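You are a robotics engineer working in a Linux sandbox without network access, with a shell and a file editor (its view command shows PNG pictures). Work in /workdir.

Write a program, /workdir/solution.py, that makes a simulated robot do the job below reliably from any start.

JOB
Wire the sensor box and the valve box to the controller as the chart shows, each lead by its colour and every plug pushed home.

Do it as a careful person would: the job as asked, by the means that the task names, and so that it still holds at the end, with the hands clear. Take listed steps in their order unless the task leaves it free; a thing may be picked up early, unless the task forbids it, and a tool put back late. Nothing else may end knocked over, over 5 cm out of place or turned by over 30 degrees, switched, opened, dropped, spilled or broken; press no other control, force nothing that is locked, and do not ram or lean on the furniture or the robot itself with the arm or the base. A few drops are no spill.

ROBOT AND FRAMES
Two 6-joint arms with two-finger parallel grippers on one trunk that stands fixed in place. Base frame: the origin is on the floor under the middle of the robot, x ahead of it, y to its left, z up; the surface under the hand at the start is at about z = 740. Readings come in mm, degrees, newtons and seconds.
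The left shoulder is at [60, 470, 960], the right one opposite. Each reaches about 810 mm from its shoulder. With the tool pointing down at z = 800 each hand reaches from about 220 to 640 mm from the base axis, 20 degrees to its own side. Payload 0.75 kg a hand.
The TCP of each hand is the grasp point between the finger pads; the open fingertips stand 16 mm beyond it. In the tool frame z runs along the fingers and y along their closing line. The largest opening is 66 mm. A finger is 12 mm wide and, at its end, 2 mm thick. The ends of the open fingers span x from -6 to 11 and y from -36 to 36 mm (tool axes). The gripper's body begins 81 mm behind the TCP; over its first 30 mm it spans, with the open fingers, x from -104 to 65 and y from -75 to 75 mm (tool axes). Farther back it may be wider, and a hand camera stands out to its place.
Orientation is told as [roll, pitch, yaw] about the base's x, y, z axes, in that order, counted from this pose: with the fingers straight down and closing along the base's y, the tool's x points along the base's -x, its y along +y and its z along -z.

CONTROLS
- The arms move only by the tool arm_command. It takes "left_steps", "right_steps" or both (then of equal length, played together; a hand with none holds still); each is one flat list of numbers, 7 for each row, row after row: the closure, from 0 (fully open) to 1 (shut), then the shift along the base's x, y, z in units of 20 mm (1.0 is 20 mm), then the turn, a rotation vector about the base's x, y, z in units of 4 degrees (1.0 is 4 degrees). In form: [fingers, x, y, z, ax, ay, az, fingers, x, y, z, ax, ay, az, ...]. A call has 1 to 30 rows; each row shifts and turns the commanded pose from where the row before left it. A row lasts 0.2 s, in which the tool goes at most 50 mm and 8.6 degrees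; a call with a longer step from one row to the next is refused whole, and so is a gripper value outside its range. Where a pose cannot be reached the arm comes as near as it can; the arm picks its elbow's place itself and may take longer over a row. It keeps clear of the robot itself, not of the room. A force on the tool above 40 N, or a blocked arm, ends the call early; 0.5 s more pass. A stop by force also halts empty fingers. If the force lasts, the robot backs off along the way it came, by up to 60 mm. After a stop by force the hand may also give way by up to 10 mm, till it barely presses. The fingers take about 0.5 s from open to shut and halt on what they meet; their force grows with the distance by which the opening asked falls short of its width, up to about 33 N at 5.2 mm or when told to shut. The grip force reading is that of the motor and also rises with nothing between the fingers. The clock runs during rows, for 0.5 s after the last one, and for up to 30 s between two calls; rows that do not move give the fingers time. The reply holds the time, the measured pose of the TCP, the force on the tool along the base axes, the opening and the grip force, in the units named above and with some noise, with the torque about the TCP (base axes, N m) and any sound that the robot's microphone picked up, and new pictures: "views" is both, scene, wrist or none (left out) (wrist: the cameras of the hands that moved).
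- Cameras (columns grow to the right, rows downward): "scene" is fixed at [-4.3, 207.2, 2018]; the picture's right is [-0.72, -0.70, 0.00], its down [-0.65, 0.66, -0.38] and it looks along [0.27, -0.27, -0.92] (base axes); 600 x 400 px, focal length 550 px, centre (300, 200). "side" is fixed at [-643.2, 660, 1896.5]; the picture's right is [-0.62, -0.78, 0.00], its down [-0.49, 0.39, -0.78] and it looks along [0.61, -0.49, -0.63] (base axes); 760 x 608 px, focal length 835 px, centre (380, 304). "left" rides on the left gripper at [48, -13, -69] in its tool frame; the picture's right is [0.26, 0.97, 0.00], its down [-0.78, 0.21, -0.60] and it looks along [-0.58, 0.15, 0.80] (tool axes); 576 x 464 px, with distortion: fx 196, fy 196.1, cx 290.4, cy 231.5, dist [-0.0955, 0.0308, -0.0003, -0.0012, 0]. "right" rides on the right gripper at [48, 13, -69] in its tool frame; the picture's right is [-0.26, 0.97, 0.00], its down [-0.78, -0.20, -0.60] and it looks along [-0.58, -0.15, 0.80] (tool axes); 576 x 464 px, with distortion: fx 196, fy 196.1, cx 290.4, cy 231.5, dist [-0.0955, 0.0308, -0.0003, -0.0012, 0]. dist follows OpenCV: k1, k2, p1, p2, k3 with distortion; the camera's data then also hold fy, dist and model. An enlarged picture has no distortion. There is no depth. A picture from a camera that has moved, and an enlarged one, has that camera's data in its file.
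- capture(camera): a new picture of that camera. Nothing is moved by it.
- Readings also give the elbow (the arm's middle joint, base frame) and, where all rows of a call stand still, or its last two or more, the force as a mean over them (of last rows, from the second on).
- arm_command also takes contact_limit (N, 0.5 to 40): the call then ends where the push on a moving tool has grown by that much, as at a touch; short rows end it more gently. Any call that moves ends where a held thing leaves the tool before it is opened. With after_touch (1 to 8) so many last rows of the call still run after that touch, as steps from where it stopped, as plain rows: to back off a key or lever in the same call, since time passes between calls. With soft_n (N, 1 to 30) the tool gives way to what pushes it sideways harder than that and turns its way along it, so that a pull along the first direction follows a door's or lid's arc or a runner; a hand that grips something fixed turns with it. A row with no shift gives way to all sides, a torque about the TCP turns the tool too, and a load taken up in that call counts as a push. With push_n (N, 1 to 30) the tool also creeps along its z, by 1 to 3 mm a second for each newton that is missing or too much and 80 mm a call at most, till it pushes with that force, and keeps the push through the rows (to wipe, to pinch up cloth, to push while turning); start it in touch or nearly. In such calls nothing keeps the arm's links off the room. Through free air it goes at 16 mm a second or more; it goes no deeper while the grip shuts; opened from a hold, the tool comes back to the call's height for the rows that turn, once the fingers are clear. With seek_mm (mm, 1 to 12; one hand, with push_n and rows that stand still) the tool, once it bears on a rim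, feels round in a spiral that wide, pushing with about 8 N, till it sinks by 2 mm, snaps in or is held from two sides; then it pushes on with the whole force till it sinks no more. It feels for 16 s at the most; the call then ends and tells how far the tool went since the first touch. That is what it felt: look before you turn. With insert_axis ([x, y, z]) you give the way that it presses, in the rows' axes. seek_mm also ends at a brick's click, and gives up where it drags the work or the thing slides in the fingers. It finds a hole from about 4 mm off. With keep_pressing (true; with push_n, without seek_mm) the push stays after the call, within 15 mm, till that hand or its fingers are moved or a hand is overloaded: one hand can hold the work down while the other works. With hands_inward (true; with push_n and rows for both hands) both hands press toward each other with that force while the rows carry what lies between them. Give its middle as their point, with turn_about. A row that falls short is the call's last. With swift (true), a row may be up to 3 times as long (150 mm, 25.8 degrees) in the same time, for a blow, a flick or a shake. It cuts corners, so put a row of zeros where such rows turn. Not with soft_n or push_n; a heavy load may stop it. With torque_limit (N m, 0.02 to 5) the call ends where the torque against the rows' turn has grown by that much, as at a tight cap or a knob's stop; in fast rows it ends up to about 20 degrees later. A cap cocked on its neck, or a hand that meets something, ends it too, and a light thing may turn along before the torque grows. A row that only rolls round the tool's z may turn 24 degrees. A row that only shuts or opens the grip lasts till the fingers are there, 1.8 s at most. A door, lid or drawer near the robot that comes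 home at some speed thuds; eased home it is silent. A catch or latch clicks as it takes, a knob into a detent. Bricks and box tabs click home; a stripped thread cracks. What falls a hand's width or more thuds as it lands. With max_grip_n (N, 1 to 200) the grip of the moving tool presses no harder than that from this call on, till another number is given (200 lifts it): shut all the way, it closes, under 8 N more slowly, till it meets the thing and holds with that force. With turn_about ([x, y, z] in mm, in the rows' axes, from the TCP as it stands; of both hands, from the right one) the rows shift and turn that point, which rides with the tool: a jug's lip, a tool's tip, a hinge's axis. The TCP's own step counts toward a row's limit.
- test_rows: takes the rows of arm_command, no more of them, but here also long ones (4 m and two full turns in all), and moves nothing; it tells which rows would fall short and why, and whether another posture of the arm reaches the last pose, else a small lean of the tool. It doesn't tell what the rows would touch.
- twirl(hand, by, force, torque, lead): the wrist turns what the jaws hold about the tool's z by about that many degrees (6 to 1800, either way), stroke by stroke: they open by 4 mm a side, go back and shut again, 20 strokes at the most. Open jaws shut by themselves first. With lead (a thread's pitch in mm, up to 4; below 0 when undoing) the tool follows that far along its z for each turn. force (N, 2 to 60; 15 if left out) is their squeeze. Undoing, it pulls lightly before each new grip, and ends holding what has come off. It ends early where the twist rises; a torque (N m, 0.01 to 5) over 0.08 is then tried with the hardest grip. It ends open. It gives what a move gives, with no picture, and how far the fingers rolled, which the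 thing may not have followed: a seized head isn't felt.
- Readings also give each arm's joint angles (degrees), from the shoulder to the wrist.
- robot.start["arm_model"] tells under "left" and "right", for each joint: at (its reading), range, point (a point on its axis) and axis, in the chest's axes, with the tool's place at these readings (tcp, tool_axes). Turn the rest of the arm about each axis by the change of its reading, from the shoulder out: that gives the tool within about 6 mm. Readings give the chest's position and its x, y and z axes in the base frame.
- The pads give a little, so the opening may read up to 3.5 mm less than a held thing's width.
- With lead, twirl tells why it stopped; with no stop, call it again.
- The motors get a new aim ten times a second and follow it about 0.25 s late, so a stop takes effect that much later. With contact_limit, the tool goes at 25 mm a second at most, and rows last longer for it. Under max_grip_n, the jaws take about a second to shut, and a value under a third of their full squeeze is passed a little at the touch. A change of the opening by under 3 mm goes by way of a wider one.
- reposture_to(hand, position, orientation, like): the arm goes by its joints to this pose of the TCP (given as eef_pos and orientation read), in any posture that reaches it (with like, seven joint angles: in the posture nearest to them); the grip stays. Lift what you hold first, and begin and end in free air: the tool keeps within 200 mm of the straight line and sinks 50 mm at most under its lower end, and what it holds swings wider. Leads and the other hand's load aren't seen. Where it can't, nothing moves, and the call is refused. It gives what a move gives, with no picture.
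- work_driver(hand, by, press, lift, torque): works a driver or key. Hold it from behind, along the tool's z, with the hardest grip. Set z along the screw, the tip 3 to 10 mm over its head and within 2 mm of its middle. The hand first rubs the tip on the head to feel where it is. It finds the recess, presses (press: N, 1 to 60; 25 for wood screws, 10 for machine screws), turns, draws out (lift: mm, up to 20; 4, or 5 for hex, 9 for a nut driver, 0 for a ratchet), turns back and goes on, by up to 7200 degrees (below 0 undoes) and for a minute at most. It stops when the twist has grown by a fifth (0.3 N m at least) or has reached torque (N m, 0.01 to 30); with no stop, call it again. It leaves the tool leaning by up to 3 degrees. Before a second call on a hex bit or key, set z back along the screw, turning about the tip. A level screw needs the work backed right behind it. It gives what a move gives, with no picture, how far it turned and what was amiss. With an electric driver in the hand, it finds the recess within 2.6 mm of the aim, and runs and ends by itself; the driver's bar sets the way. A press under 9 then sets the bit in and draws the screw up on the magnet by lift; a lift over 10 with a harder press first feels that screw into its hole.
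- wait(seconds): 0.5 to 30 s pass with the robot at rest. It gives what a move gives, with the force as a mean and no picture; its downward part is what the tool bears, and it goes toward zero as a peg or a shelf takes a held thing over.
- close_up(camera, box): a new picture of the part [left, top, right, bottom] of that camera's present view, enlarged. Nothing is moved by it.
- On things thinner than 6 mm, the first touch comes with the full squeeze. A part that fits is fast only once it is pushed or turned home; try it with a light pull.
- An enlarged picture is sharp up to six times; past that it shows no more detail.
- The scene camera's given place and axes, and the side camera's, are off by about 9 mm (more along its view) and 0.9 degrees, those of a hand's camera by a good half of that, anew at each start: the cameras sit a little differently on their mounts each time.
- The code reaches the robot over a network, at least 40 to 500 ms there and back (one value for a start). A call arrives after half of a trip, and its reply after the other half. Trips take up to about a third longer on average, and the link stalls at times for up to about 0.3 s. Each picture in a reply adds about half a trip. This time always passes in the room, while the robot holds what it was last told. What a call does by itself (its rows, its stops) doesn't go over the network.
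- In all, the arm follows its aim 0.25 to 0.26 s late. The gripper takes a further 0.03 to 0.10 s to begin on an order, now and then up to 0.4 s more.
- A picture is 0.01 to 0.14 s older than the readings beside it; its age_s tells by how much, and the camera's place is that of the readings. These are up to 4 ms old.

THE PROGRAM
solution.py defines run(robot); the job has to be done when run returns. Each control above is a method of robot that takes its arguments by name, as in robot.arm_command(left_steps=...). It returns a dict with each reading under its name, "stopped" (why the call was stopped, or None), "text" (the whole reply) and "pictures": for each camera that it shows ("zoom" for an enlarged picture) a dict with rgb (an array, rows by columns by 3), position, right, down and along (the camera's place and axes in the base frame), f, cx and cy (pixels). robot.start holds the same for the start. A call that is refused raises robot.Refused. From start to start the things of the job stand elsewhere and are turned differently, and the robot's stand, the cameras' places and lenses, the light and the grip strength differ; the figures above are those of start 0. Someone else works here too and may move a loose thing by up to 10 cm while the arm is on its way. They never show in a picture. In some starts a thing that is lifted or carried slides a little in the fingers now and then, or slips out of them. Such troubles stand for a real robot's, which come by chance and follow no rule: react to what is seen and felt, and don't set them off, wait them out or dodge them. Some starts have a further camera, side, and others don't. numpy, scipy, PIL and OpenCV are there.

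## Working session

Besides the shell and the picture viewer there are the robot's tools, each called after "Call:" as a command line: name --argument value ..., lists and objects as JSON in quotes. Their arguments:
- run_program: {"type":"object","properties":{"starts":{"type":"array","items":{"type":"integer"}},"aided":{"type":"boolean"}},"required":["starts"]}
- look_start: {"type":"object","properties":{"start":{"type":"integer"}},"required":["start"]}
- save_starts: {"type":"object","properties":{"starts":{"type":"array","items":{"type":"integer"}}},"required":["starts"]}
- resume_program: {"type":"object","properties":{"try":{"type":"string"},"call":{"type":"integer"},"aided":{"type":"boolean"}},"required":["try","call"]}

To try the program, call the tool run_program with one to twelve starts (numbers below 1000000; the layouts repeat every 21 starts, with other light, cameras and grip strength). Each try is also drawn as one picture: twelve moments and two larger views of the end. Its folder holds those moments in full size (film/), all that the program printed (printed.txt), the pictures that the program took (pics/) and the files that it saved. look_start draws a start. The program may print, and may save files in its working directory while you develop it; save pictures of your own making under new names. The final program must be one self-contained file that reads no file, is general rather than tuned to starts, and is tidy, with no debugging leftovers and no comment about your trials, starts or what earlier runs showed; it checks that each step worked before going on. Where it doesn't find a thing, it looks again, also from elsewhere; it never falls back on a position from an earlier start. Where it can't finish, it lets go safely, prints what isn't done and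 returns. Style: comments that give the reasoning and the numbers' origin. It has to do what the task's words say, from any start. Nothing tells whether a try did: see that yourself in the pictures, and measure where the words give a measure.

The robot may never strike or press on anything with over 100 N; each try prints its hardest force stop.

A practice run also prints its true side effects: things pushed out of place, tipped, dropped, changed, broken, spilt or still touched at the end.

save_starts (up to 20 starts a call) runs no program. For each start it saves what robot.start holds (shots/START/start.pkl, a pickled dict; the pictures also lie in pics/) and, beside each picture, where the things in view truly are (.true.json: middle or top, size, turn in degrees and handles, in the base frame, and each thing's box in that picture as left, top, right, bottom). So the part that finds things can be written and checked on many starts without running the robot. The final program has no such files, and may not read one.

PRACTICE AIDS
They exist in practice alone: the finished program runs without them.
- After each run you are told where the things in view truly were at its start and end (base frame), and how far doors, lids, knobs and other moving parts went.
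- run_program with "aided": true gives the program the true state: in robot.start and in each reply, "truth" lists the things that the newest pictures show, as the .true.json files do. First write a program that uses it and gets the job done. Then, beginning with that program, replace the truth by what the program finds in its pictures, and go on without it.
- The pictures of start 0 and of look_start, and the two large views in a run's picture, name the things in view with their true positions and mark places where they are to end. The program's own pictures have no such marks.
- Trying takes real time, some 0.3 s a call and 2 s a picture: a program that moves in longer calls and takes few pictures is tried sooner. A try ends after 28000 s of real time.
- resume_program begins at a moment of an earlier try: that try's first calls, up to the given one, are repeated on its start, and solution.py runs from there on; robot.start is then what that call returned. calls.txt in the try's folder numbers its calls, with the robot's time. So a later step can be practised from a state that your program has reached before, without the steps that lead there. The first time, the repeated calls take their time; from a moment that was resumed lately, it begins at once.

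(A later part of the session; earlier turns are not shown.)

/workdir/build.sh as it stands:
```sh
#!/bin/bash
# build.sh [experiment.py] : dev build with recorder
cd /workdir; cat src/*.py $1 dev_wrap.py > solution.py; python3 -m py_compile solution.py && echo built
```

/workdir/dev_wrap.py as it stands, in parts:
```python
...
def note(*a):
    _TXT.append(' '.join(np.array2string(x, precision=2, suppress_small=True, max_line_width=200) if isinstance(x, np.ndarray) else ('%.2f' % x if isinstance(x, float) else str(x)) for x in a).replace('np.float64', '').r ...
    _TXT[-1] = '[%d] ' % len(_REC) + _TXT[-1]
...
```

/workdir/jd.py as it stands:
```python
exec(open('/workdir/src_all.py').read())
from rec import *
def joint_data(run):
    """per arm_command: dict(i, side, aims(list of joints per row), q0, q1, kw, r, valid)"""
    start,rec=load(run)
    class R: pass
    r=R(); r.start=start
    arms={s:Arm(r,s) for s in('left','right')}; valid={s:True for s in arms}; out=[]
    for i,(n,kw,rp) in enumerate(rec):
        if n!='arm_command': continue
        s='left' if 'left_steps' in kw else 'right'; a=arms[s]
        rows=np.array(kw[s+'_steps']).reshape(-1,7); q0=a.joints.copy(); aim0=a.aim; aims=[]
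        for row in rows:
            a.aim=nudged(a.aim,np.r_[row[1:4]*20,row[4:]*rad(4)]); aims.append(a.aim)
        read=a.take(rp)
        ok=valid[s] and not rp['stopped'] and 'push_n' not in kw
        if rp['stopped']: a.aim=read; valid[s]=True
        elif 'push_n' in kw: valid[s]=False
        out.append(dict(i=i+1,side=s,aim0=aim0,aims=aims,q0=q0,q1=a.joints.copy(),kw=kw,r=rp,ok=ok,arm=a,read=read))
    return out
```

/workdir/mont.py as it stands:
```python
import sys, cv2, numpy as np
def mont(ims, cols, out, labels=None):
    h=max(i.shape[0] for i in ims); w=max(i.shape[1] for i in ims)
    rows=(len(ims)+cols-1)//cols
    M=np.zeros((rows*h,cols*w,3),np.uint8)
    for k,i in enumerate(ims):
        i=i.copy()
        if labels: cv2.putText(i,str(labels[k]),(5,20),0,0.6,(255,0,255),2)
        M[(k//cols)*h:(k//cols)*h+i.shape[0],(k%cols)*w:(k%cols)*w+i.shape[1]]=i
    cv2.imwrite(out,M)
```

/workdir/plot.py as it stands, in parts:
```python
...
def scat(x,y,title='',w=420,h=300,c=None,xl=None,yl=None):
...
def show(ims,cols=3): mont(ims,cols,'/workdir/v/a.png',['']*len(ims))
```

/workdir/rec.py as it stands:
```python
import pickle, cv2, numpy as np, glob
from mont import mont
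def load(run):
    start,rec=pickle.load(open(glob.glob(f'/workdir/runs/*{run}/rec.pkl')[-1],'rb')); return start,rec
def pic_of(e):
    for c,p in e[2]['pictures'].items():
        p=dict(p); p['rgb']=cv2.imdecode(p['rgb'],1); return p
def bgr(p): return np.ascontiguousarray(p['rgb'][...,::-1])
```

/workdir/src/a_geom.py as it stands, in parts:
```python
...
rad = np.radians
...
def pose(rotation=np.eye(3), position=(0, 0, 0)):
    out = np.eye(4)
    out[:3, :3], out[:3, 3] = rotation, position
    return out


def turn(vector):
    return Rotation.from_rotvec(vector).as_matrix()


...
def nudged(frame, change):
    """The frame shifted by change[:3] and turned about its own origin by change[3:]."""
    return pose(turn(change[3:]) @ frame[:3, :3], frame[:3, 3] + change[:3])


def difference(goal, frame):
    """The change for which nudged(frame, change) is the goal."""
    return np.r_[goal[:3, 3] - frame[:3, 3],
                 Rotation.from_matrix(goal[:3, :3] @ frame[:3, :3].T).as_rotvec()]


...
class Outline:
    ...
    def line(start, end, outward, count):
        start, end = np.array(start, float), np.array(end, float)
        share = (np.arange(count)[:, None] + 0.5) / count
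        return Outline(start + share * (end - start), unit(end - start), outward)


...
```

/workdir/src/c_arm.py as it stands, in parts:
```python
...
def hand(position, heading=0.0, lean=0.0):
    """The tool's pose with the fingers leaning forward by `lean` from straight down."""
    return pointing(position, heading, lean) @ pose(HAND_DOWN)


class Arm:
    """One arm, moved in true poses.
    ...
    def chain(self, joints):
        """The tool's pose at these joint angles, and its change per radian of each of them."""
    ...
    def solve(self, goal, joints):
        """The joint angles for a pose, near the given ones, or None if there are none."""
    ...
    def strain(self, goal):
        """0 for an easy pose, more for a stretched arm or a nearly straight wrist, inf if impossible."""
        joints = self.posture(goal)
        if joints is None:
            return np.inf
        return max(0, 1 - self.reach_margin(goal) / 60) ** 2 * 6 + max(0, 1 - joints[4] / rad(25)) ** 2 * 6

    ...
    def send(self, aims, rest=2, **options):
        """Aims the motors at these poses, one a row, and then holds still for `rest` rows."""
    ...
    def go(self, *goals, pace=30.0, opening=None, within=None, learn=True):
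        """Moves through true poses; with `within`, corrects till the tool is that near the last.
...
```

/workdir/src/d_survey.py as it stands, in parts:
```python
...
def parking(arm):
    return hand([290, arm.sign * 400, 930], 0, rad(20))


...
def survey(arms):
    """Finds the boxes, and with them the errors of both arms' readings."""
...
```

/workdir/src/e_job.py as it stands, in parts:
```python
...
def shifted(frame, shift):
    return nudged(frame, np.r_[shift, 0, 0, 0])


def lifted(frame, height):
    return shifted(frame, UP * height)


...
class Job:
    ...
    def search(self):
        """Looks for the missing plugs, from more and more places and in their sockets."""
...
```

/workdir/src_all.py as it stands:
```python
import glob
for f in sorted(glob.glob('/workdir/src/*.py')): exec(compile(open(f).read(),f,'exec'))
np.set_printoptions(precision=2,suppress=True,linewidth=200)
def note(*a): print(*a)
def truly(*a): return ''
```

View /workdir/v/a.png

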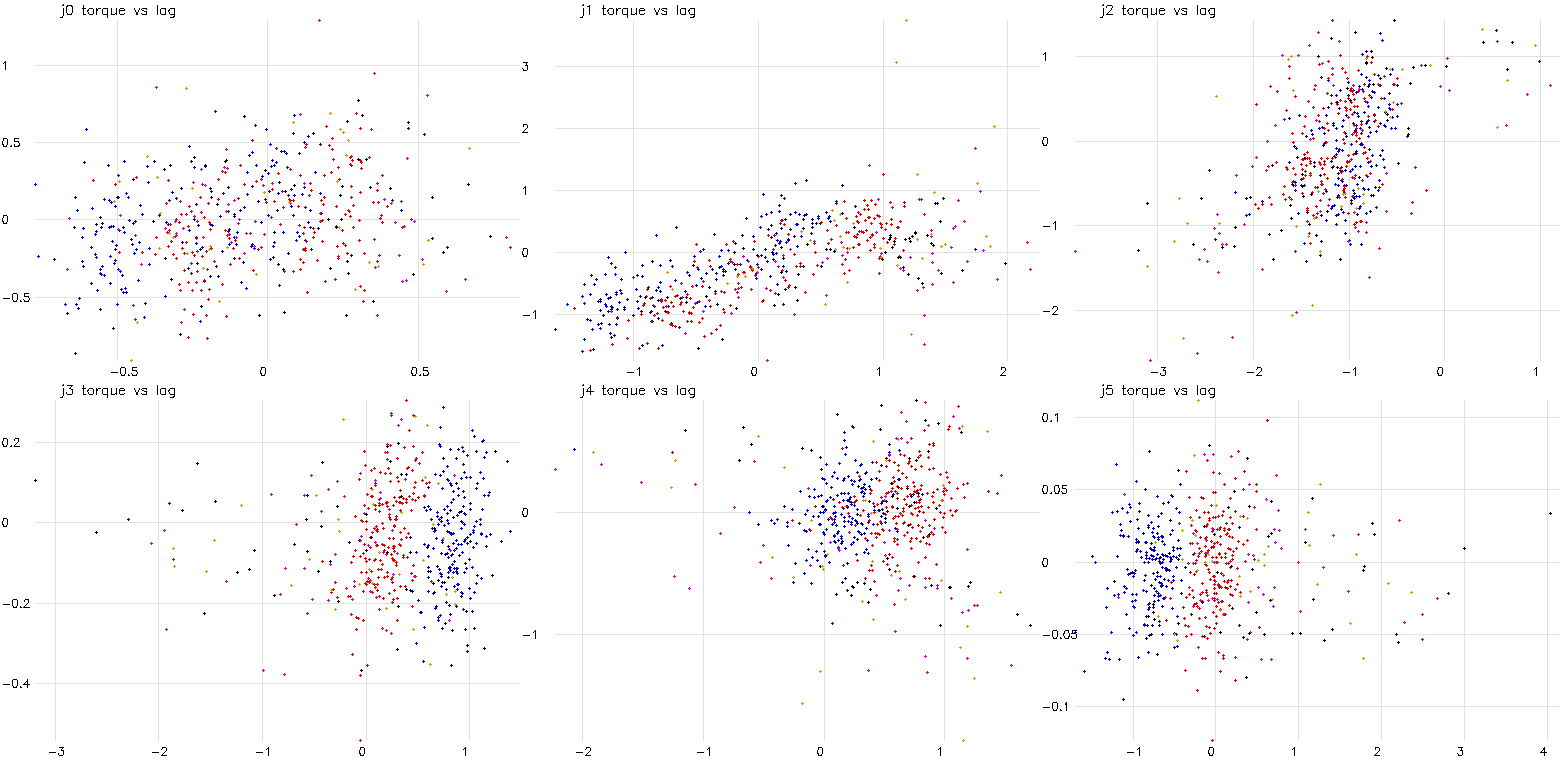

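```bash
cd /workdir
cat > exp6.py <<'EOF'

def run(robot):
    arms=[Arm(robot,s) for s in ('left','right')]
    row=survey(arms)
    note('row',row.numbers)
    for a in arms:
        for y in (225,90,0,-45):
            for lean in (25,):
                roll=0 if y>50 else 20
                g=row.frame@pose(turn([-a.sign*rad(roll),0,0]),[0,a.sign*y,0])@hand([-25,0,10],0,rad(lean))
                if a.strain(g)==np.inf: continue
                a.go(lifted(shifted(g,[-40,0,0]),50),opening=0); a.go(shifted(g,[-20,0,0]),within=2); a.go(g); 
                for k in range(14):
                    ok=a.send([nudged(a.aim,np.r_[d,0,0,0,0,0]) for d in (2,4)],rest=3)
                    note('P',a.side,y,k,a.pose[:3,3],a.force)
                    if not ok or abs(a.force[0])>22: break
                a.go(shifted(g,[-20,0,0]),learn=False)
                a.go(lifted(shifted(g,[-40,0,0]),50),learn=False)
        a.go(parking(a))
EOF
./build.sh exp6.py
```

```text
built
```

Call:
run_program --starts '[7,1]' --aided true

```text
start 7: the program ran to its end; ended at 219 s after 96 calls; force stops 0; side effects: none; picture: runs/014_start7/film.png
truly, at the start (base frame, mm): red lab lead middle [242.0, 300.0, 742.0]; red lab plug middle [316.0, 379.0, 746.0], turned -59.0 degrees; red lab plug middle [346.0, 327.0, 746.0], turned -60.0 degrees; yellow lab lead middle [351.0, 309.0, 743.0]; yellow lab plug middle [460.0, 309.0, 746.0], turned -106.0 degrees; yellow lab plug middle [443.0, 251.0, 746.0], turned -106.0 degrees; green lab lead middle [344.0, 27.0, 743.0]; green lab plug middle [441.0, 74.0, 746.0], turned -80.0 degrees; green lab plug middle [451.0, 15.0, 746.0], turned -80.0 degrees; blue lab lead middle [346.0, -94.0, 743.0]; blue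 lab plug middle [451.0, -64.0, 746.0], turned -90.0 degrees; blue lab plug middle [450.0, -124.0, 746.0], turned -90.0 degrees; wiring chart middle [710.0, 43.0, 873.0], turned -88.0 degrees
truly, at the end (base frame, mm): red lab lead middle [242.0, 300.0, 742.0]; red lab plug middle [316.0, 379.0, 746.0], turned -59.0 degrees; red lab plug middle [346.0, 327.0, 746.0], turned -60.0 degrees; yellow lab lead middle [351.0, 309.0, 743.0]; yellow lab plug middle [460.0, 309.0, 746.0], turned -106.0 degrees; yellow lab plug middle [443.0, 251.0, 746.0], turned -106.0 degrees; green lab lead middle [344.0, 27.0, 743.0]; green lab plug middle [441.0, 74.0, 746.0], turned -80.0 degrees; green lab plug middle [451.0, 15.0, 746.0], turned -80.0 degrees; blue lab lead middle [346.0, -94.0, 743.0]; blue lab plug middle [451.0, -64.0, 746.0], turned -90.0 degrees; blue lab plug middle [450.0, -124.0, 746.0], turned -90.0 degrees; orange t-shirt middle [439.0, -523.0, 764.0], its own corners (two of the hem, then the upper outer ends) [[371.0, -534.0, 741.0], [396.0, -532.0, 742.0], [472.0, -569.0, 741.0], [364.0, -414.0, 741.0]], the middle of its top edge [485.0, -474.0, 742.0], 21% lying open; pressure gauge middle [370.0, 755.0, 765.0], turned -90.0 degrees

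start 1: the program ran to its end; ended at 287 s after 139 calls; force stops 0; side effects: none; picture: runs/014_start1/film.png
truly, at the start (base frame, mm): red lab lead middle [349.0, 183.0, 743.0]; red lab plug middle [428.0, 258.0, 746.0], turned -63.0 degrees; red lab plug middle [456.0, 204.0, 746.0], turned -63.0 degrees; yellow lab lead middle [317.0, 67.0, 743.0]; yellow lab plug middle [402.0, 134.0, 746.0], turned -67.0 degrees; yellow lab plug middle [425.0, 79.0, 746.0], turned -67.0 degrees; green lab lead middle [275.0, -2.0, 744.0]; green lab plug middle [382.0, 12.0, 746.0], turned -99.0 degrees; green lab plug middle [375.0, -49.0, 746.0], turned -97.0 degrees; blue lab lead middle [350.0, -212.0, 743.0]; blue lab plug middle [452.0, -176.0, 746.0], turned -86.0 degrees; blue lab plug middle [455.0, -235.0, 746.0], turned -86.0 degrees
truly, at the end (base frame, mm): red lab lead middle [349.0, 183.0, 743.0]; red lab plug middle [428.0, 258.0, 746.0], turned -63.0 degrees; red lab plug middle [456.0, 204.0, 746.0], turned -63.0 degrees; yellow lab lead middle [317.0, 67.0, 743.0]; yellow lab plug middle [402.0, 134.0, 746.0], turned -67.0 degrees; yellow lab plug middle [425.0, 79.0, 746.0], turned -67.0 degrees; green lab lead middle [275.0, -2.0, 744.0]; green lab plug middle [382.0, 12.0, 746.0], turned -99.0 degrees; green lab plug middle [375.0, -49.0, 746.0], turned -97.0 degrees; blue lab lead middle [350.0, -212.0, 743.0]; blue lab plug middle [452.0, -176.0, 746.0], turned -86.0 degrees; blue lab plug middle [455.0, -235.0, 746.0], turned -86.0 degrees; orange t-shirt middle [439.0, -623.0, 764.0], its own corners (two of the hem, then the upper outer ends) [[371.0, -634.0, 741.0], [396.0, -632.0, 742.0], [472.0, -669.0, 741.0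], [364.0, -514.0, 741.0]], the middle of its top edge [485.0, -574.0, 742.0], 21% lying open; pressure gauge middle [370.0, 655.0, 765.0], turned -90.0 degrees
```

```bash
cd /workdir && grep " P " runs/014_start1/log.txt | cut -c1-120 | head -48; cat > t27.py <<'EOF'
exec(open('jd.py').read())
from plot import *
np.set_printoptions(precision=2,suppress=True,linewidth=220)
X=[];Y=[];C=[];c=0
for run in ['014_start7','014_start1']:
    D={d['i']:d for d in joint_data(run)}
    for l in open(f'runs/{run}/log.txt'):
        w=l.split()
        if w[1]!='P': continue
        d=D[int(w[0][1:-1])]; s=d['side']
        if w[4]=='0': c+=1
        a=d['arm']; A=a.solve(d['aims'][-1],d['q1'])
        if A is None: continue
        J=a.chain(d['q1'])[1].copy(); J[:3]/=1000
        f=np.r_[d['r'][s+'_wrist_force'],d['r'][s+'_wrist_torque']]
        X.append(np.degrees(A-d['q1'])); Y.append(-J.T@f); C.append(c)
X,Y,C=np.array(X),np.array(Y),np.array(C)
for j in range(6):
    x=X[:,j].copy(); y=Y[:,j].copy()
    for k in set(C): x[C==k]-=x[C==k].mean(); y[C==k]-=y[C==k].mean()
    print(j,'Nm/rad',np.degrees((x@y)/(x@x)),np.degrees((y@y)/(x@y)))
show([scat(X[:,j],Y[:,j],f'j{j} torque vs lag',c=C,w=520,h=380,xl=(X[:,j].min(),X[:,j].max()),yl=(Y[:,j].min(),Y[:,j].max())) for j in range(6)])
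EOF
python3 t27.py
```

```text
[34] P left 225 0 [490.65 266.26 784.19] [-3.5  1.2  1.3]
[35] P left 225 1 [494.5  267.27 783.84] [-1.9  1.3  1.4]
[36] P left 225 2 [498.25 265.9  783.92] [-3.2  1.3  1. ]
[37] P left 225 3 [503.06 266.11 783.36] [-2.6  1.5  1.4]
[38] P left 225 4 [504.18 265.94 783.27] [-9.7  2.3  5.8]
[39] P left 225 5 [504.39 265.79 782.87] [-16.2   4.6  10.4]
[40] P left 225 6 [504.52 265.55 782.49] [-22.    6.5  14.9]
[41] P left 225 7 [504.92 265.33 781.79] [-27.1   8.5  17.5]
[48] P left 90 0 [491.09 129.88 784.57] [-3.6  2.9  1. ]
[49] P left 90 1 [494.73 130.41 783.42] [-4.5  3.1  1.1]
[50] P left 90 2 [498.48 131.04 782.77] [-3.5  2.3  1.4]
[51] P left 90 3 [503.05 130.53 782.97] [-3.7  1.8  0.7]
[52] P left 90 4 [503.84 130.22 783.13] [-7.   4.1  3.3]
[53] P left 90 5 [504.06 129.88 782.81] [-11.5   6.9   5.5]
[54] P left 90 6 [504.12 129.26 782.53] [-17.2   9.8   9.6]
[55] P left 90 7 [504.55 128.47 781.72] [-23.3  13.2  13.5]
[61] P left 0 0 [491.02  44.65 782.28] [-3.2  2.4  0.3]
[62] P left 0 1 [494.41  45.31 781.42] [-3.   3.5  1.8]
[63] P left 0 2 [497.93  45.36 782.68] [-3.2  2.   2.1]
[64] P left 0 3 [502.5   45.22 782.6 ] [-4.5  3.5  0.5]
[65] P left 0 4 [503.43  43.58 782.16] [-9.4  6.4  4.6]
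[66] P left 0 5 [503.62  41.36 780.29] [-14.2   9.1   5.9]
[67] P left 0 6 [503.91  39.35 779.31] [-16.3  11.5   6.9]
[68] P left 0 7 [504.08  38.34 778.75] [-18.7  10.9   8.6]
[69] P left 0 8 [504.2   36.53 777.5 ] [-21.2  13.8   9.3]
[70] P left 0 9 [504.24  34.1  776.48] [-24.4  15.3  12.2]
[77] P left -45 0 [490.28  -0.78 782.95] [-4.3  3.7  1. ]
[78] P left -45 1 [494.78   0.36 783.3 ] [-3.7  4.   0.5]
[79] P left -45 2 [498.67   0.62 782.04] [-4.1  4.9  1.4]
[80] P left -45 3 [503.04   0.57 782.25] [-4.3  3.8  0.3]
[81] P left -45 4 [503.53  -0.4  781.92] [-8.8  7.5  4. ]
[82] P left -45 5 [503.54  -3.03 780.87] [-12.6   9.3   4.7]
[83] P left -45 6 [503.45  -4.84 780.05] [-13.9   8.8   6. ]
[84] P left -45 7 [503.98  -7.11 778.88] [-17.1  13.4   7. ]
[85] P left -45 8 [503.93  -9.3  778.13] [-20.4  14.5   9.1]
[86] P left -45 9 [503.96 -11.25 777.09] [-22.7  16.    9.3]
[94] P right 225 0 [ 489.06 -184.56  782.68] [-3.  -2.6  1.1]
[95] P right 225 1 [ 493.1  -183.93  782.47] [-3.4 -3.   1.8]
[96] P right 225 2 [ 496.97 -183.42  781.76] [-3.3 -3.1  1.5]
[97] P right 225 3 [ 500.79 -182.88  782.34] [-3.1 -2.7  1.7]
[98] P right 225 4 [ 504.21 -182.22  782.73] [-5.6 -2.7  2.9]
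[99] P right 225 5 [ 504.43 -181.82  782.33] [-10.2  -5.9   5.2]
[100] P right 225 6 [ 504.8  -181.26  781.74] [-16.8  -6.7   9.8]
[101] P right 225 7 [ 504.9  -180.54  781.25] [-20.5  -9.6  11. ]
[102] P right 225 8 [ 505.39 -179.92  780.45] [-24.9 -11.9  15.2]
[109] P right 90 0 [491.74 -49.32 783.56] [-4.6 -5.2  1.3]
[110] P right 90 1 [496.29 -48.7  782.35] [-4.3 -4.7  1.1]
[111] P right 90 2 [498.84 -48.75 782.85] [-3.6 -4.8  0.6]
0 Nm/rad 97.96131477488757 106.61425382991082
1 Nm/rad 182.70127615056933 286.0765712309284
2 Nm/rad 120.99425470449933 201.00602414961438
3 Nm/rad 41.29223143271966 51.96092572848735
4 Nm/rad 117.6041722630495 127.32293636712596
5 Nm/rad -0.9174552685909989 -72.00197167767817
```

View /workdir/v/a.png

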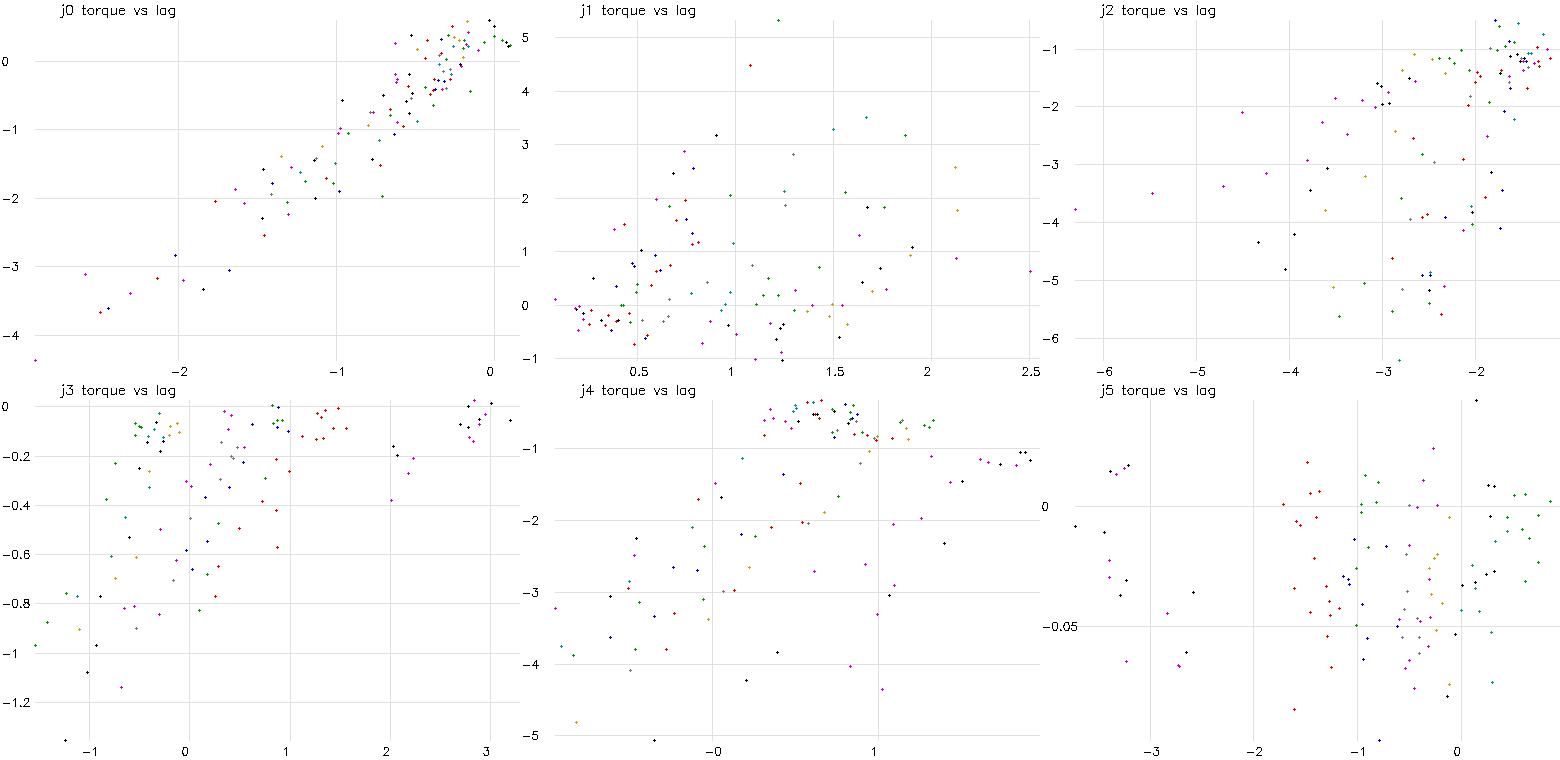

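```bash
cd /workdir && cat > t28.py <<'EOF'
exec(open('jd.py').read())
from plot import *
from scipy.optimize import nnls
np.set_printoptions(precision=2,suppress=True,linewidth=220)
for runs in (['014_start7'],['014_start1']):
  seqs=[]
  for run in runs:
    D={d['i']:d for d in joint_data(run)}
    for l in open(f'runs/{run}/log.txt'):
        w=l.split()
        if w[1]!='P': continue
        d=D[int(w[0][1:-1])]; s=d['side']
        if w[4]=='0': seqs.append([])
        J=d['arm'].chain(d['q1'])[1].copy(); J[:3]/=1000
        f=np.r_[d['r'][s+'_wrist_force'],d['r'][s+'_wrist_torque']]
        seqs[-1].append((J,f,difference(d['aims'][-1],d['read']),s,w[3]))
  A=[];b=[]
  for q in seqs:
    f0=np.mean([e[1] for e in q[1:4]],0); x0=np.mean([e[2] for e in q[1:4]],0)
    for J,f,x,s,y in q[4:]:
        tau=-J.T@(f-f0); M=J*tau; M[:3]*=1000; W=np.array([1,1,1,100,100,100])
        A.append(M*W[:,None]); b.append((x-x0)*W)
    print(s,y,'dF',f-f0,'dx',(x-x0)[:3],np.degrees((x-x0)[3:]),'tau',tau)
  A,b=np.concatenate(A),np.concatenate(b)
  c,r=nnls(A,b); print(runs,'K',1/np.maximum(c,1e-5),'rms',(A@c-b).reshape(-1,6).std(0),'of',b.reshape(-1,6).std(0))
  k=np.arange(len(b))%6<3
  c,r=nnls(A[k],b[k]); print('pos only K',1/np.maximum(c,1e-5),'rms',(A@c-b).reshape(-1,6).std(0))
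EOF
python3 t28.py
```

```text
left 225 dF [-23.13   2.3   19.33   0.01   0.09   0.01] dx [ 8.93 -0.23  0.3 ] [-0.43 -1.28 -0.24] tau [-1.33  4.69 -4.47 -0.35 -2.51 -0.  ]
left 90 dF [-25.23   8.8   19.47   0.01   0.13   0.05] dx [12.6   0.9   1.13] [-0.98 -1.62 -0.21] tau [-2.05  5.11 -4.69 -0.8  -3.36 -0.04]
left 0 dF [-18.63  11.1   13.2   -0.01   0.08   0.05] dx [11.97  3.63  1.87] [-0.79 -1.44  0.95] tau [-1.06  3.42 -3.95 -0.16 -2.47 -0.07]
left -45 dF [-19.2   11.37  12.2    0.06   0.13   0.06] dx [12.67  3.07  2.37] [-0.94 -1.5   0.75] tau [-2.01  3.08 -3.92 -0.36 -2.65 -0.07]
right 225 dF [-20.23 -13.37  11.97  -0.12   0.13  -0.1 ] dx [14.57 -2.73  0.77] [ 1.18 -1.75 -0.13] tau [-1.81  2.8  -3.87 -0.84 -3.91 -0.04]
['014_start7'] K [   107.94    586.12    555.61     53.15     86.   100000.  ] rms [1.2  1.69 0.81 0.31 0.22 0.39] of [4.15 1.6  0.68 0.98 0.88 0.63]
pos only K [   106.45    648.42    797.61     48.73     74.51 100000.  ] rms [1.18 1.72 0.74 0.44 0.27 0.45]
left 225 dF [-24.53   7.13  16.23  -0.03   0.12  -0.  ] dx [13.67  1.73  1.9 ] [-0.76 -1.79  0.04] tau [-1.76  3.39 -5.58 -0.7  -3.31 -0.01]
left 90 dF [-19.4   10.8   12.43   0.07   0.08   0.05] dx [14.27  2.9   1.27] [-0.89 -1.69  0.24] tau [-1.73  2.97 -3.93 -0.71 -3.36 -0.02]
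left 0 dF [-20.83  12.3   10.73   0.01   0.08   0.02] dx [22.17 12.23  5.47] [-0.99 -1.89  1.59] tau [-3.45  2.43 -3.95 -0.61 -3.01 -0.04]
left -45 dF [-18.67  11.77   8.57   0.09   0.12  -0.  ] dx [23.07 12.9   5.1 ] [-0.9  -1.84  1.6 ] tau [-3.66  1.68 -3.22 -0.72 -2.92 -0.01]
right 225 dF [-21.63  -8.97  13.53  -0.13   0.11  -0.05] dx [15.   -2.9   1.73] [ 1.14 -1.66 -0.2 ] tau [-2.39  3.03 -4.51 -0.9  -3.09  0.01]
right 90 dF [-21.8  -12.53  11.27  -0.17   0.17  -0.15] dx [21.07 -7.33  3.53] [ 1.49 -2.   -0.42] tau [-3.76  2.52 -3.25 -1.26 -3.92 -0.06]
right 0 dF [-19.5  -13.2    8.43  -0.11   0.21  -0.03] dx [ 31.4  -18.     5.63] [ 1.11 -2.24 -2.12] tau [-4.49  1.53 -2.24 -1.09 -3.12 -0.05]
['014_start1'] K [ 100.14 1828.53 1205.25   56.42   78.98   30.82] rms [2.1  2.1  0.89 0.4  0.29 0.41] of [7.52 7.07 1.71 1.18 1.01 1.42]
pos only K [  97.51 2102.19 1428.71   73.94   75.44    0.01] rms [  2.11   2.1    0.82 126.03  64.97 271.45]
```

```bash
cd /workdir
cat > exp7.py <<'EOF'

def run(robot):
    arms=[Arm(robot,s) for s in ('left','right')]
    arms[1].go(parking(arms[1]))
    a=arms[0]
    g0=hand([420,110,860],0,rad(25))
    a.go(g0); a.go(g0)
    def aimq(): return a.solve(a.aim,a.joints)
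    def sendq(qs,rest=0): a.send([a.chain(q)[0] for q in qs],rest=rest)
    def rec(tag): note(tag,*['%.3f'%v for v in np.degrees(np.r_[aimq(),a.joints])])
    q=aimq()
    for k in range(10): a.send([],rest=1); rec('Z')
    for j,st in ((0,.1),(1,.2),(2,.15),(3,.2),(4,.15),(5,.2)):
        for sgn,n in ((1,14),(-1,22),(1,8)):
            for k in range(n):
                q=q.copy(); q[j]+=sgn*rad(st); sendq([q]); rec('J%d'%j)
EOF
./build.sh exp7.py; cat > t29.py <<'EOF'
import numpy as np,sys
from plot import *
run=sys.argv[1]
L=[l.split() for l in open(f'runs/{run}/log.txt')]
ims=[]
for t in ['J%d'%j for j in range(6)]:
    D=np.array([[float(v) for v in l[2:]] for l in L if l[1]==t]); j=int(t[1]); n=len(D)
    im=np.full((420,520,3),255,np.uint8)
    cols=[(200,0,0),(0,0,220),(0,150,0),(0,160,200),(200,0,200),(150,150,0)]
    Y=lambda v:int(230-v*70); X=lambda k:int(20+k*11)
    for v in np.arange(-2.5,3.1,.5): cv2.line(im,(0,Y(v)),(520,Y(v)),(225,225,225)); cv2.putText(im,'%g'%v,(0,Y(v)),0,.35,(0,0,0))
    cv2.polylines(im,[np.array([(X(k),Y(D[k,j]-D[0,j])) for k in range(n)])],False,(0,0,0))
    for i in range(6): cv2.polylines(im,[np.array([(X(k),Y(D[k,6+i]-D[0,6+i])) for k in range(n)])],False,cols[i],2 if i==j else 1); cv2.putText(im,'j%d'%i,(200+30*i,15),0,.5,cols[i])
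    cv2.putText(im,t,(60,15),0,.5,(0,0,0)); ims.append(im)
show(ims,3)
print(np.array([[float(v) for v in l[8:]] for l in L if l[1]=='Z']))
EOF
```

```text
built
```

Call:
run_program --starts '[7]' --aided true

```text
start 7: the program ran to its end; ended at 302 s after 277 calls; force stops 0; side effects: none; picture: runs/015_start7/film.png
truly, at the start (base frame, mm): red lab lead middle [242.0, 300.0, 742.0]; red lab plug middle [316.0, 379.0, 746.0], turned -59.0 degrees; red lab plug middle [346.0, 327.0, 746.0], turned -60.0 degrees; yellow lab lead middle [351.0, 309.0, 743.0]; yellow lab plug middle [460.0, 309.0, 746.0], turned -106.0 degrees; yellow lab plug middle [443.0, 251.0, 746.0], turned -106.0 degrees; green lab lead middle [344.0, 27.0, 743.0]; green lab plug middle [441.0, 74.0, 746.0], turned -80.0 degrees; green lab plug middle [451.0, 15.0, 746.0], turned -80.0 degrees; blue lab lead middle [346.0, -94.0, 743.0]; blue lab plug middle [451.0, -64.0, 746.0], turned -90.0 degrees; blue lab plug middle [450.0, -124.0, 746.0], turned -90.0 degrees; wiring chart middle [710.0, 43.0, 873.0], turned -88.0 degrees
truly, at the end (base frame, mm): red lab lead middle [242.0, 300.0, 742.0]; red lab plug middle [316.0, 379.0, 746.0], turned -59.0 degrees; red lab plug middle [346.0, 327.0, 746.0], turned -60.0 degrees; yellow lab lead middle [351.0, 309.0, 743.0]; yellow lab plug middle [460.0, 309.0, 746.0], turned -106.0 degrees; yellow lab plug middle [443.0, 251.0, 746.0], turned -106.0 degrees; green lab lead middle [344.0, 27.0, 743.0]; green lab plug middle [441.0, 74.0, 746.0], turned -80.0 degrees; green lab plug middle [451.0, 15.0, 746.0], turned -80.0 degrees; blue lab lead middle [346.0, -94.0, 743.0]; blue lab plug middle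 [451.0, -64.0, 746.0], turned -90.0 degrees; blue lab plug middle [450.0, -124.0, 746.0], turned -90.0 degrees; orange t-shirt middle [439.0, -523.0, 764.0], its own corners (two of the hem, then the upper outer ends) [[371.0, -534.0, 741.0], [396.0, -532.0, 742.0], [472.0, -569.0, 741.0], [364.0, -414.0, 741.0]], the middle of its top edge [485.0, -474.0, 742.0], 21% lying open; wiring chart middle [710.0, 43.0, 873.0], turned -88.0 degrees
```

```bash
cd /workdir && python3 t29.py 015_start7
```

```text
[[ 52.623  28.82   92.531 -27.483  46.949  69.706]
 [ 52.592  28.81   92.459 -27.442  47.01   69.623]
 [ 52.588  28.826  92.364 -27.407  47.078  69.568]
 [ 52.612  28.783  92.372 -27.349  47.025  69.539]
 [ 52.652  28.779  92.346 -27.491  47.073  69.754]
 [ 52.65   28.782  92.295 -27.471  47.114  69.722]
 [ 52.603  28.747  92.335 -27.416  46.998  69.643]
 [ 52.601  28.75   92.285 -27.395  47.038  69.611]
 [ 52.609  28.743  92.252 -27.38   47.077  69.594]
 [ 52.617  28.701  92.271 -27.452  46.973  69.643]]
```

View /workdir/v/a.png

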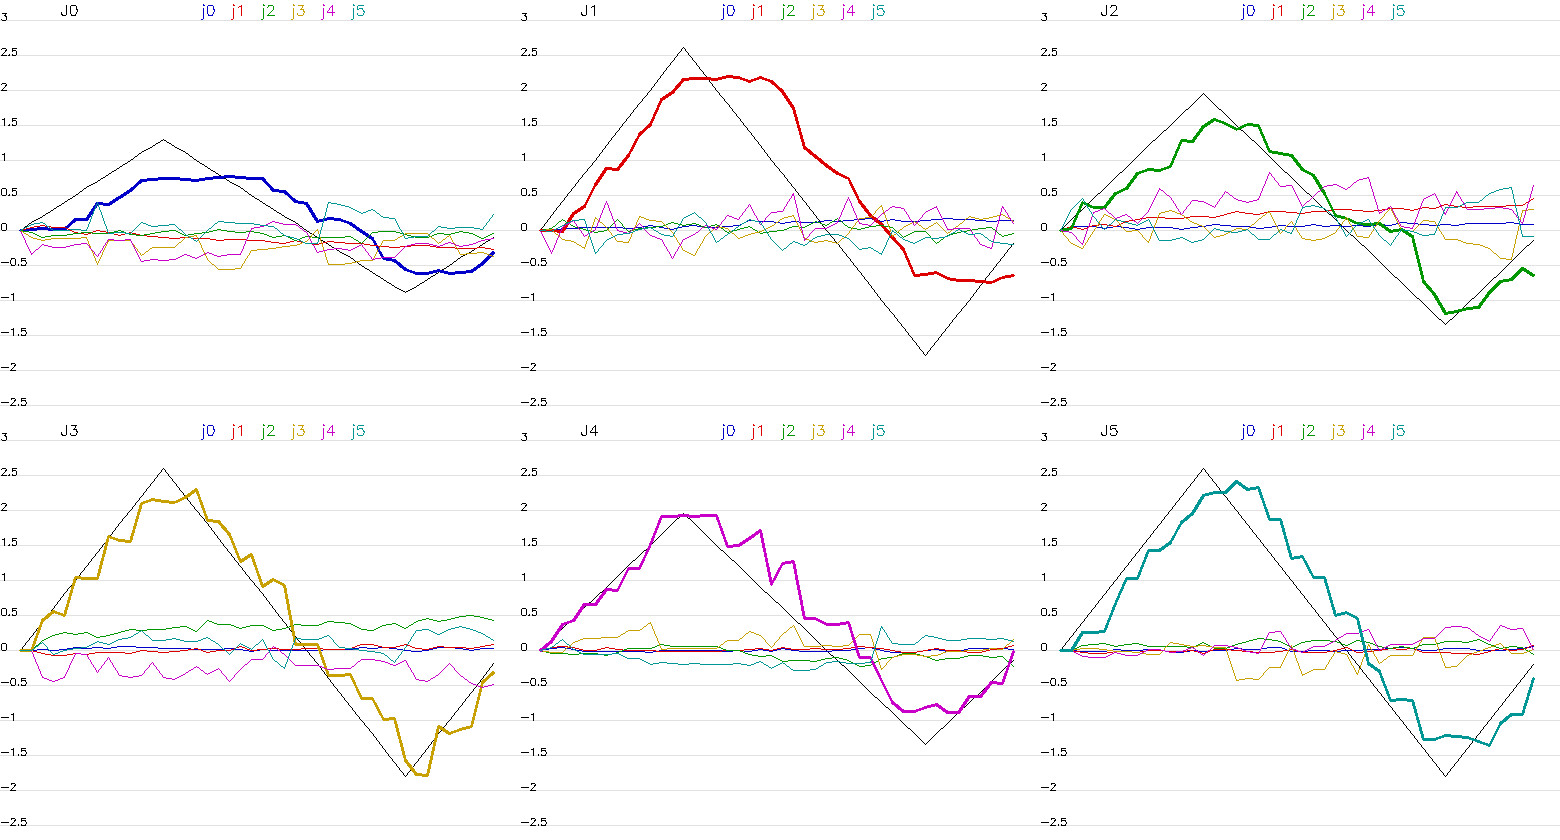

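```bash
cd /workdir && cat > t30.py <<'EOF'
import re,sys,numpy as np
for run in sys.argv[1:]:
    print('==',run); tip=None; out=''
    for l in open(f'runs/{run}/log.txt'):
        m=re.match(r'\[(\d+)\] (\w+) (.*)',l)
        if not m: continue
        k=m[2]
        vec=lambda: np.array(re.search(r'\[([^\]]*)\]',m[3])[1].split(),float)
        if k=='STEP': 
            if 'E' in out or 'x' in out[12:]: print(out)
            out=' '.join(m[3].split()[:3])+': '
        if k=='slip': out+=' | '
        if k=='tip': tip=vec()
        if k=='enter':
            e=vec(); out+=' (%.1f,%.1f)%s(%.1f,%.1f,%.1f)'%(tip[1],tip[2],'E' if e[0]>1.8 else 'x',*e)
        if k=='push' and 'snap' in l: out+=' SNAP(%.1f,%.1f,%.1f)'%tuple(vec())
    print(out)
EOF
python3 t30.py 012_start3 012_start7 012_start8 012_start13 | cut -c1-330
```

```text
== 012_start3
yellow 1 left:  |  (0.0,1.5)E(4.0,0.1,-0.7) SNAP(15.1,0.1,-1.1)
red 2 left:  |  (-0.6,1.3)E(3.3,-0.1,-0.9) SNAP(14.6,-0.2,-1.7)
red 0 left:  |  (-0.9,1.5)E(3.9,0.6,-0.8) SNAP(15.8,0.8,-1.3)
green 5 left:  |  (-0.2,1.9)x(1.1,-3.2,2.0) (-0.5,1.1)x(1.0,-3.1,2.8) (-0.4,0.4)x(1.0,-2.4,1.7) |  (-1.0,0.6)x(1.2,-1.2,-1.3) (-0.4,1.5)x(0.9,-2.8,1.6) |  |  (0.8,1.6)E(5.3,-0.1,1.4) |  (-0.4,1.5)E(5.5,0.6,0.2)
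green 8 right:  |  (-0.5,1.5)E(3.4,0.2,-0.3) SNAP(15.3,0.4,-0.4)
blue 7 right:  |  (-0.1,1.1)E(2.5,-0.0,0.2) (0.6,0.3)x(-0.1,3.8,2.4) (-0.3,2.1)x(0.7,1.2,0.2) |  | 
blue 7 right:  |  (0.2,0.8)x(-0.2,4.5,2.5) (0.3,2.6)E(4.0,0.0,0.1) SNAP(14.1,0.6,-0.7)
blue 9 right:  |  (-0.5,1.2)E(3.4,0.6,-0.0) SNAP(13.8,0.7,0.2)
== 012_start7
red 0 left:  |  (-0.9,0.2)E(3.8,0.7,-0.8) SNAP(14.8,0.8,-1.4)
yellow 1 left:  |  (-0.8,1.4)E(3.5,0.4,-1.0) SNAP(14.5,0.5,-1.6)
yellow 4 left:  |  (-0.4,2.6)x(0.9,-2.5,0.2) (-0.5,1.8)x(1.1,-1.9,0.1) | 
yellow 4 left:  |  (-0.6,0.8)x(1.0,-2.7,0.8) (-0.9,2.2)x(0.9,-3.0,1.6) (-0.2,0.8)E(3.6,0.5,-1.0) SNAP(14.8,0.5,-1.3)
green 5 left:  |  (-0.6,1.6)x(-0.0,-2.7,-1.2) (-1.0,0.6)x(0.2,-3.1,1.0) (-0.6,1.3)x(0.5,-1.7,-0.7) |  (-1.2,0.9)x(-0.1,-2.5,0.9) (-0.7,1.0)x(-0.1,-2.3,0.5) (-0.3,1.1)x(-0.3,-3.9,0.2) | 
green 5 left:  |  (0.0,0.5)x(0.2,-3.0,-0.2) (-1.1,2.0)x(0.4,-2.9,-0.7) (-0.5,0.9)x(0.3,-2.9,-0.5) |  |  (-0.8,1.3)x(-0.2,-2.7,0.6) (-0.1,-0.2)E(1.9,-1.0,-0.5) (-1.2,2.2)E(2.2,-0.8,-0.8) |  |  (-0.7,1.0)E(2.1,-1.8,-0.4) (-0.9,1.0)E(2.5,-2.0,-0.3) (-0.8,0.8)E(2.2,-2.0,-0.0) SNAP(12.3,-2.1,-1.9)
blue 9 right:  |  (-0.3,0.1)E(2.4,0.4,0.0) (0.3,0.9)E(2.4,0.4,0.1) (0.4,1.8)E(2.3,0.5,0.1) SNAP(12.4,0.9,-0.5)
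green 8 left:  |  (-0.6,1.2)x(-0.2,-5.5,3.4) (-0.2,2.5)x(-0.5,-4.3,2.7) |  |  (-0.7,1.2)E(5.4,-0.2,1.4) | 
green 8 left:  |  |  (-0.9,0.8)E(3.9,-3.2,2.5) |  |  (-0.5,0.6)E(5.2,-2.2,3.2) | 
red 2 left:  |  (-0.1,0.8)E(2.3,-2.9,-0.7) (-0.7,1.2)E(2.5,-0.6,0.1) (-0.3,1.8)E(2.5,-1.9,-0.9) |  (-0.5,1.1)E(5.3,-0.0,0.2) |  |  (-0.5,1.0)E(6.2,-0.8,1.9) |  (-1.0,1.2)E(5.8,-1.1,2.2)
red 2 left:  |  (-0.2,-0.3)E(4.0,0.2,-1.2) SNAP(15.4,-0.6,-2.0)
blue 7 right:  |  (1.0,1.6)E(5.3,2.2,3.2) |  |  | 
blue 7 None: 
== 012_start8
green 8 right:  |  (0.0,1.9)E(3.5,-0.7,-0.9) SNAP(15.2,-0.5,-2.5)
green 5 right:  |  (0.3,1.2)x(1.5,1.7,-1.1) | 
blue 7 right:  |  (0.7,2.2)E(3.7,-0.0,-0.5) | 
blue 9 right:  |  (0.6,1.8)E(4.2,-0.3,-0.6) SNAP(13.9,0.0,-2.1)
red 0 left:  |  (-1.3,2.1)x(1.1,-1.8,-1.5) (-0.4,1.4)x(1.1,-1.8,-1.2) (-1.2,2.3)x(0.8,-2.6,-1.4) | 
yellow 1 left:  |  (-0.8,0.6)E(2.9,-0.3,0.3) (-0.1,0.5)E(3.5,-0.2,0.2) SNAP(14.4,-0.6,-1.0)
red 0 left:  |  (-0.9,1.5)E(4.5,-0.2,0.2) SNAP(15.0,-0.3,-0.9)
red 2 left:  |  (-0.7,1.2)E(4.3,-0.6,0.0) SNAP(14.5,-1.1,-0.8)
yellow 4 left:  |  (0.2,0.7)E(5.4,-0.4,1.6) |  |  | 
yellow 4 left:  |  (-0.5,2.5)E(6.5,-1.6,2.0) |  |  (0.4,-0.3)E(6.9,-0.5,5.0) |  | 
yellow 4 left:  |  (-0.9,1.4)E(5.1,-0.5,1.2) |  | 
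yellow 4 left: 
== 012_start13
red 0 left:  |  (-0.4,1.2)E(3.9,0.0,0.2) SNAP(14.6,0.1,0.1)
red 2 left:  |  (-0.6,1.5)E(3.6,-0.1,0.2) SNAP(13.9,0.1,0.1)
yellow 1 left:  |  (-1.0,1.5)E(2.9,0.3,-1.1) (-0.5,1.3)E(2.9,0.1,-1.4) (-1.1,1.3)E(2.7,0.3,-1.3) SNAP(13.8,-0.1,-1.5)
green 5 right:  |  (0.5,0.6)x(-0.6,3.5,3.2) (1.7,1.3)x(-0.8,4.9,2.4) |  (0.5,-0.0)x(0.8,0.8,-0.7) |  (1.2,1.8)x(0.3,2.9,-0.9) (1.2,0.9)x(0.3,4.7,4.0) | 
green 5 left:  |  (-0.7,0.9)x(1.2,-0.8,-0.5) (-0.9,2.4)x(-0.1,-3.6,3.4) |  |  (0.1,0.9)x(-0.6,-3.5,1.2) |  |  (-0.4,1.3)E(3.7,-0.1,0.9) SNAP(12.9,-0.4,0.9)
green 8 right:  |  (0.3,0.7)x(0.3,2.9,-0.1) |  | 
green 8 right:  |  (0.7,1.6)x(0.2,5.1,0.1) (0.8,0.8)x(0.4,3.2,-0.9) |  | 
blue 7 right:  |  |  (1.3,0.8)x(-0.5,4.0,-2.4) (0.7,0.9)x(-0.5,4.6,2.4) (0.6,2.1)x(-0.2,4.9,1.2) | 
blue 7 right:  |  (1.1,0.9)x(-0.3,3.6,2.1) (0.8,1.2)x(-0.1,2.2,-0.6) (1.5,-0.2)x(-0.4,4.8,2.1) |  (0.2,1.1)x(-0.1,4.3,0.0) (1.2,0.8)x(0.1,3.5,2.7) (1.2,1.5)x(-0.0,3.3,1.6) |  (1.0,0.9)E(3.1,-0.1,-0.3) (-0.4,0.2)x(-0.2,3.4,0.1) (-0.4,1.2)x(-0.1,5.5,2.1) |  (0.0,0.8)x(0.1,4.1,2.5) (-0.2,2.4)x(1.4,0.8,-0.7) (0.9,1.2)x(0.3,3.3,0.8)
blue 7 right:  |  (1.1,1.4)E(2.9,0.3,-0.2) |  |  (0.1,0.3)x(0.4,1.9,-1.0) (1.6,1.9)x(1.2,1.1,-0.2) (1.4,1.4)x(-0.1,4.5,2.2) |  (1.0,0.8)x(0.1,2.6,-0.8) (0.5,0.2)x(0.3,4.5,2.5) (0.4,2.2)x(0.3,1.8,-0.8) |  (0.5,0.9)E(2.2,-0.7,-0.7) (-0.2,-0.0)x(-0.3,3.3,3.0) (0.7,1.5)x(-0.3,3.8,4.2)
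green 8 right:  |  (0.4,1.2)x(-0.5,3.5,-1.9) (-0.4,1.2)x(-0.6,4.1,-0.4) (0.9,2.4)x(-0.7,3.6,0.8) |  (0.8,1.6)x(0.7,2.0,-0.7) |  (0.9,2.4)x(1.3,2.2,-0.2) | 
green 8 right:  |  (0.9,1.8)x(0.4,4.2,0.4) (-0.1,0.4)x(0.6,3.3,1.3) | 
blue 9 right:  |  (-0.6,-0.3)E(3.0,-0.2,-0.1) (1.2,1.7)x(-0.1,3.2,-2.6) |  (0.3,1.4)E(1.9,0.6,-0.5) (0.9,1.1)E(4.0,-0.4,-0.1) SNAP(14.5,-0.1,-0.6)
blue 7 right:  |  (1.3,0.6)x(0.1,3.4,1.9) (1.2,2.1)x(-0.2,3.6,2.0) (1.1,1.7)x(-0.2,5.1,3.5) |  (0.6,1.4)x(1.6,0.2,-0.6) (-0.4,-0.3)x(-0.1,3.9,2.7) | 
blue 7 right:  |  |  (0.7,0.9)x(1.6,0.6,-0.6) |  | 
blue 7 right:  |  (0.2,0.7)x(0.9,1.3,0.1) (1.2,1.1)x(-0.2,3.7,2.2) |  (0.4,1.9)x(1.3,1.6,-0.0) (0.4,1.6)E(1.8,1.1,-0.1) (1.4,-0.3)x(0.4,4.1,2.5) |  (0.3,-0.3)x(1.1,3.6,2.3) (0.6,0.1)x(1.2,3.6,3.3) (1.6,1.7)E(4.3,0.4,-0.2) SNAP(13.1,0.9,-0.8)
green 8 right:  |  (0.3,0.2)E(4.8,-0.9,-0.6) SNAP(14.8,-0.4,-1.0)
```

```bash
cd /workdir && cat > exp8.py <<'EOF'

STIFF=np.array([100,600,600,50,80,30.])*1000
def run(robot):
    global PLAY
    arms=[Arm(robot,s) for s in ('left','right')]
    row=survey(arms)
    note('row',row.numbers)
    for a in arms:
        for y in (225,90,0,-45):
            roll=0 if y>50 else 20
            fr=row.frame@pose(turn([-a.sign*rad(roll),0,0]),[0,a.sign*y,0])
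            g=fr@hand([-25,0,10],0,rad(25))
            if a.strain(g)==np.inf: continue
            a.go(lifted(shifted(g,[-40,0,0]),50),opening=0)
            for name,pl in (('A',(.2,.5,.33,0,0,0)),('B',(.3,.8,.45,0,0,0)),('C',(.3,.8,.45,.2,.2,.2))):
                PLAY=rad(pl)
                a.go(shifted(g,[-14,0,-3.5]),learn=False); out=[]
                for gap in (13,9,6,3.5,1,-1.5,-4):
                    goal=shifted(g,[2-gap,0,0]); a.go(goal); out.append(difference(a.pose,goal)[:3].round(1).tolist())
                note('CREEP',a.side,y,name,out)
            a.go(shifted(g,[9,0,0])); base=a.force.copy(); 
            a.send([nudged(a.aim,np.r_[d,0,0,0,0,0]) for d in (2,4,6)],rest=3)
            J=a.chain(a.joints)[1]; C=J@np.diag(1/STIFF)@J[:3].T; lag0=None
            for fx in (6,10,14,14,18,18):
                miss=np.array([fx,0,0])+(a.force-base)
                d=0.8*C@miss
                ok=a.send([nudged(a.aim,d*s) for s in (.33,.67,1)],rest=3)
                lag=difference(a.aim,a.chain(a.joints)[0])
                if lag0 is None: lag0,f0=lag,a.force.copy()
                note('P',a.side,y,fx,a.pose[:3,3],'F',a.force-base,'lag',(lag-lag0)[:3],'model',(C@(f0-a.force))[:3])
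                if not ok: break
            a.go(shifted(g,[-20,0,0]),learn=False)
            a.go(lifted(shifted(g,[-40,0,0]),50),learn=False)
        a.go(parking(a))
EOF
./build.sh exp8.py
```

```text
built
```

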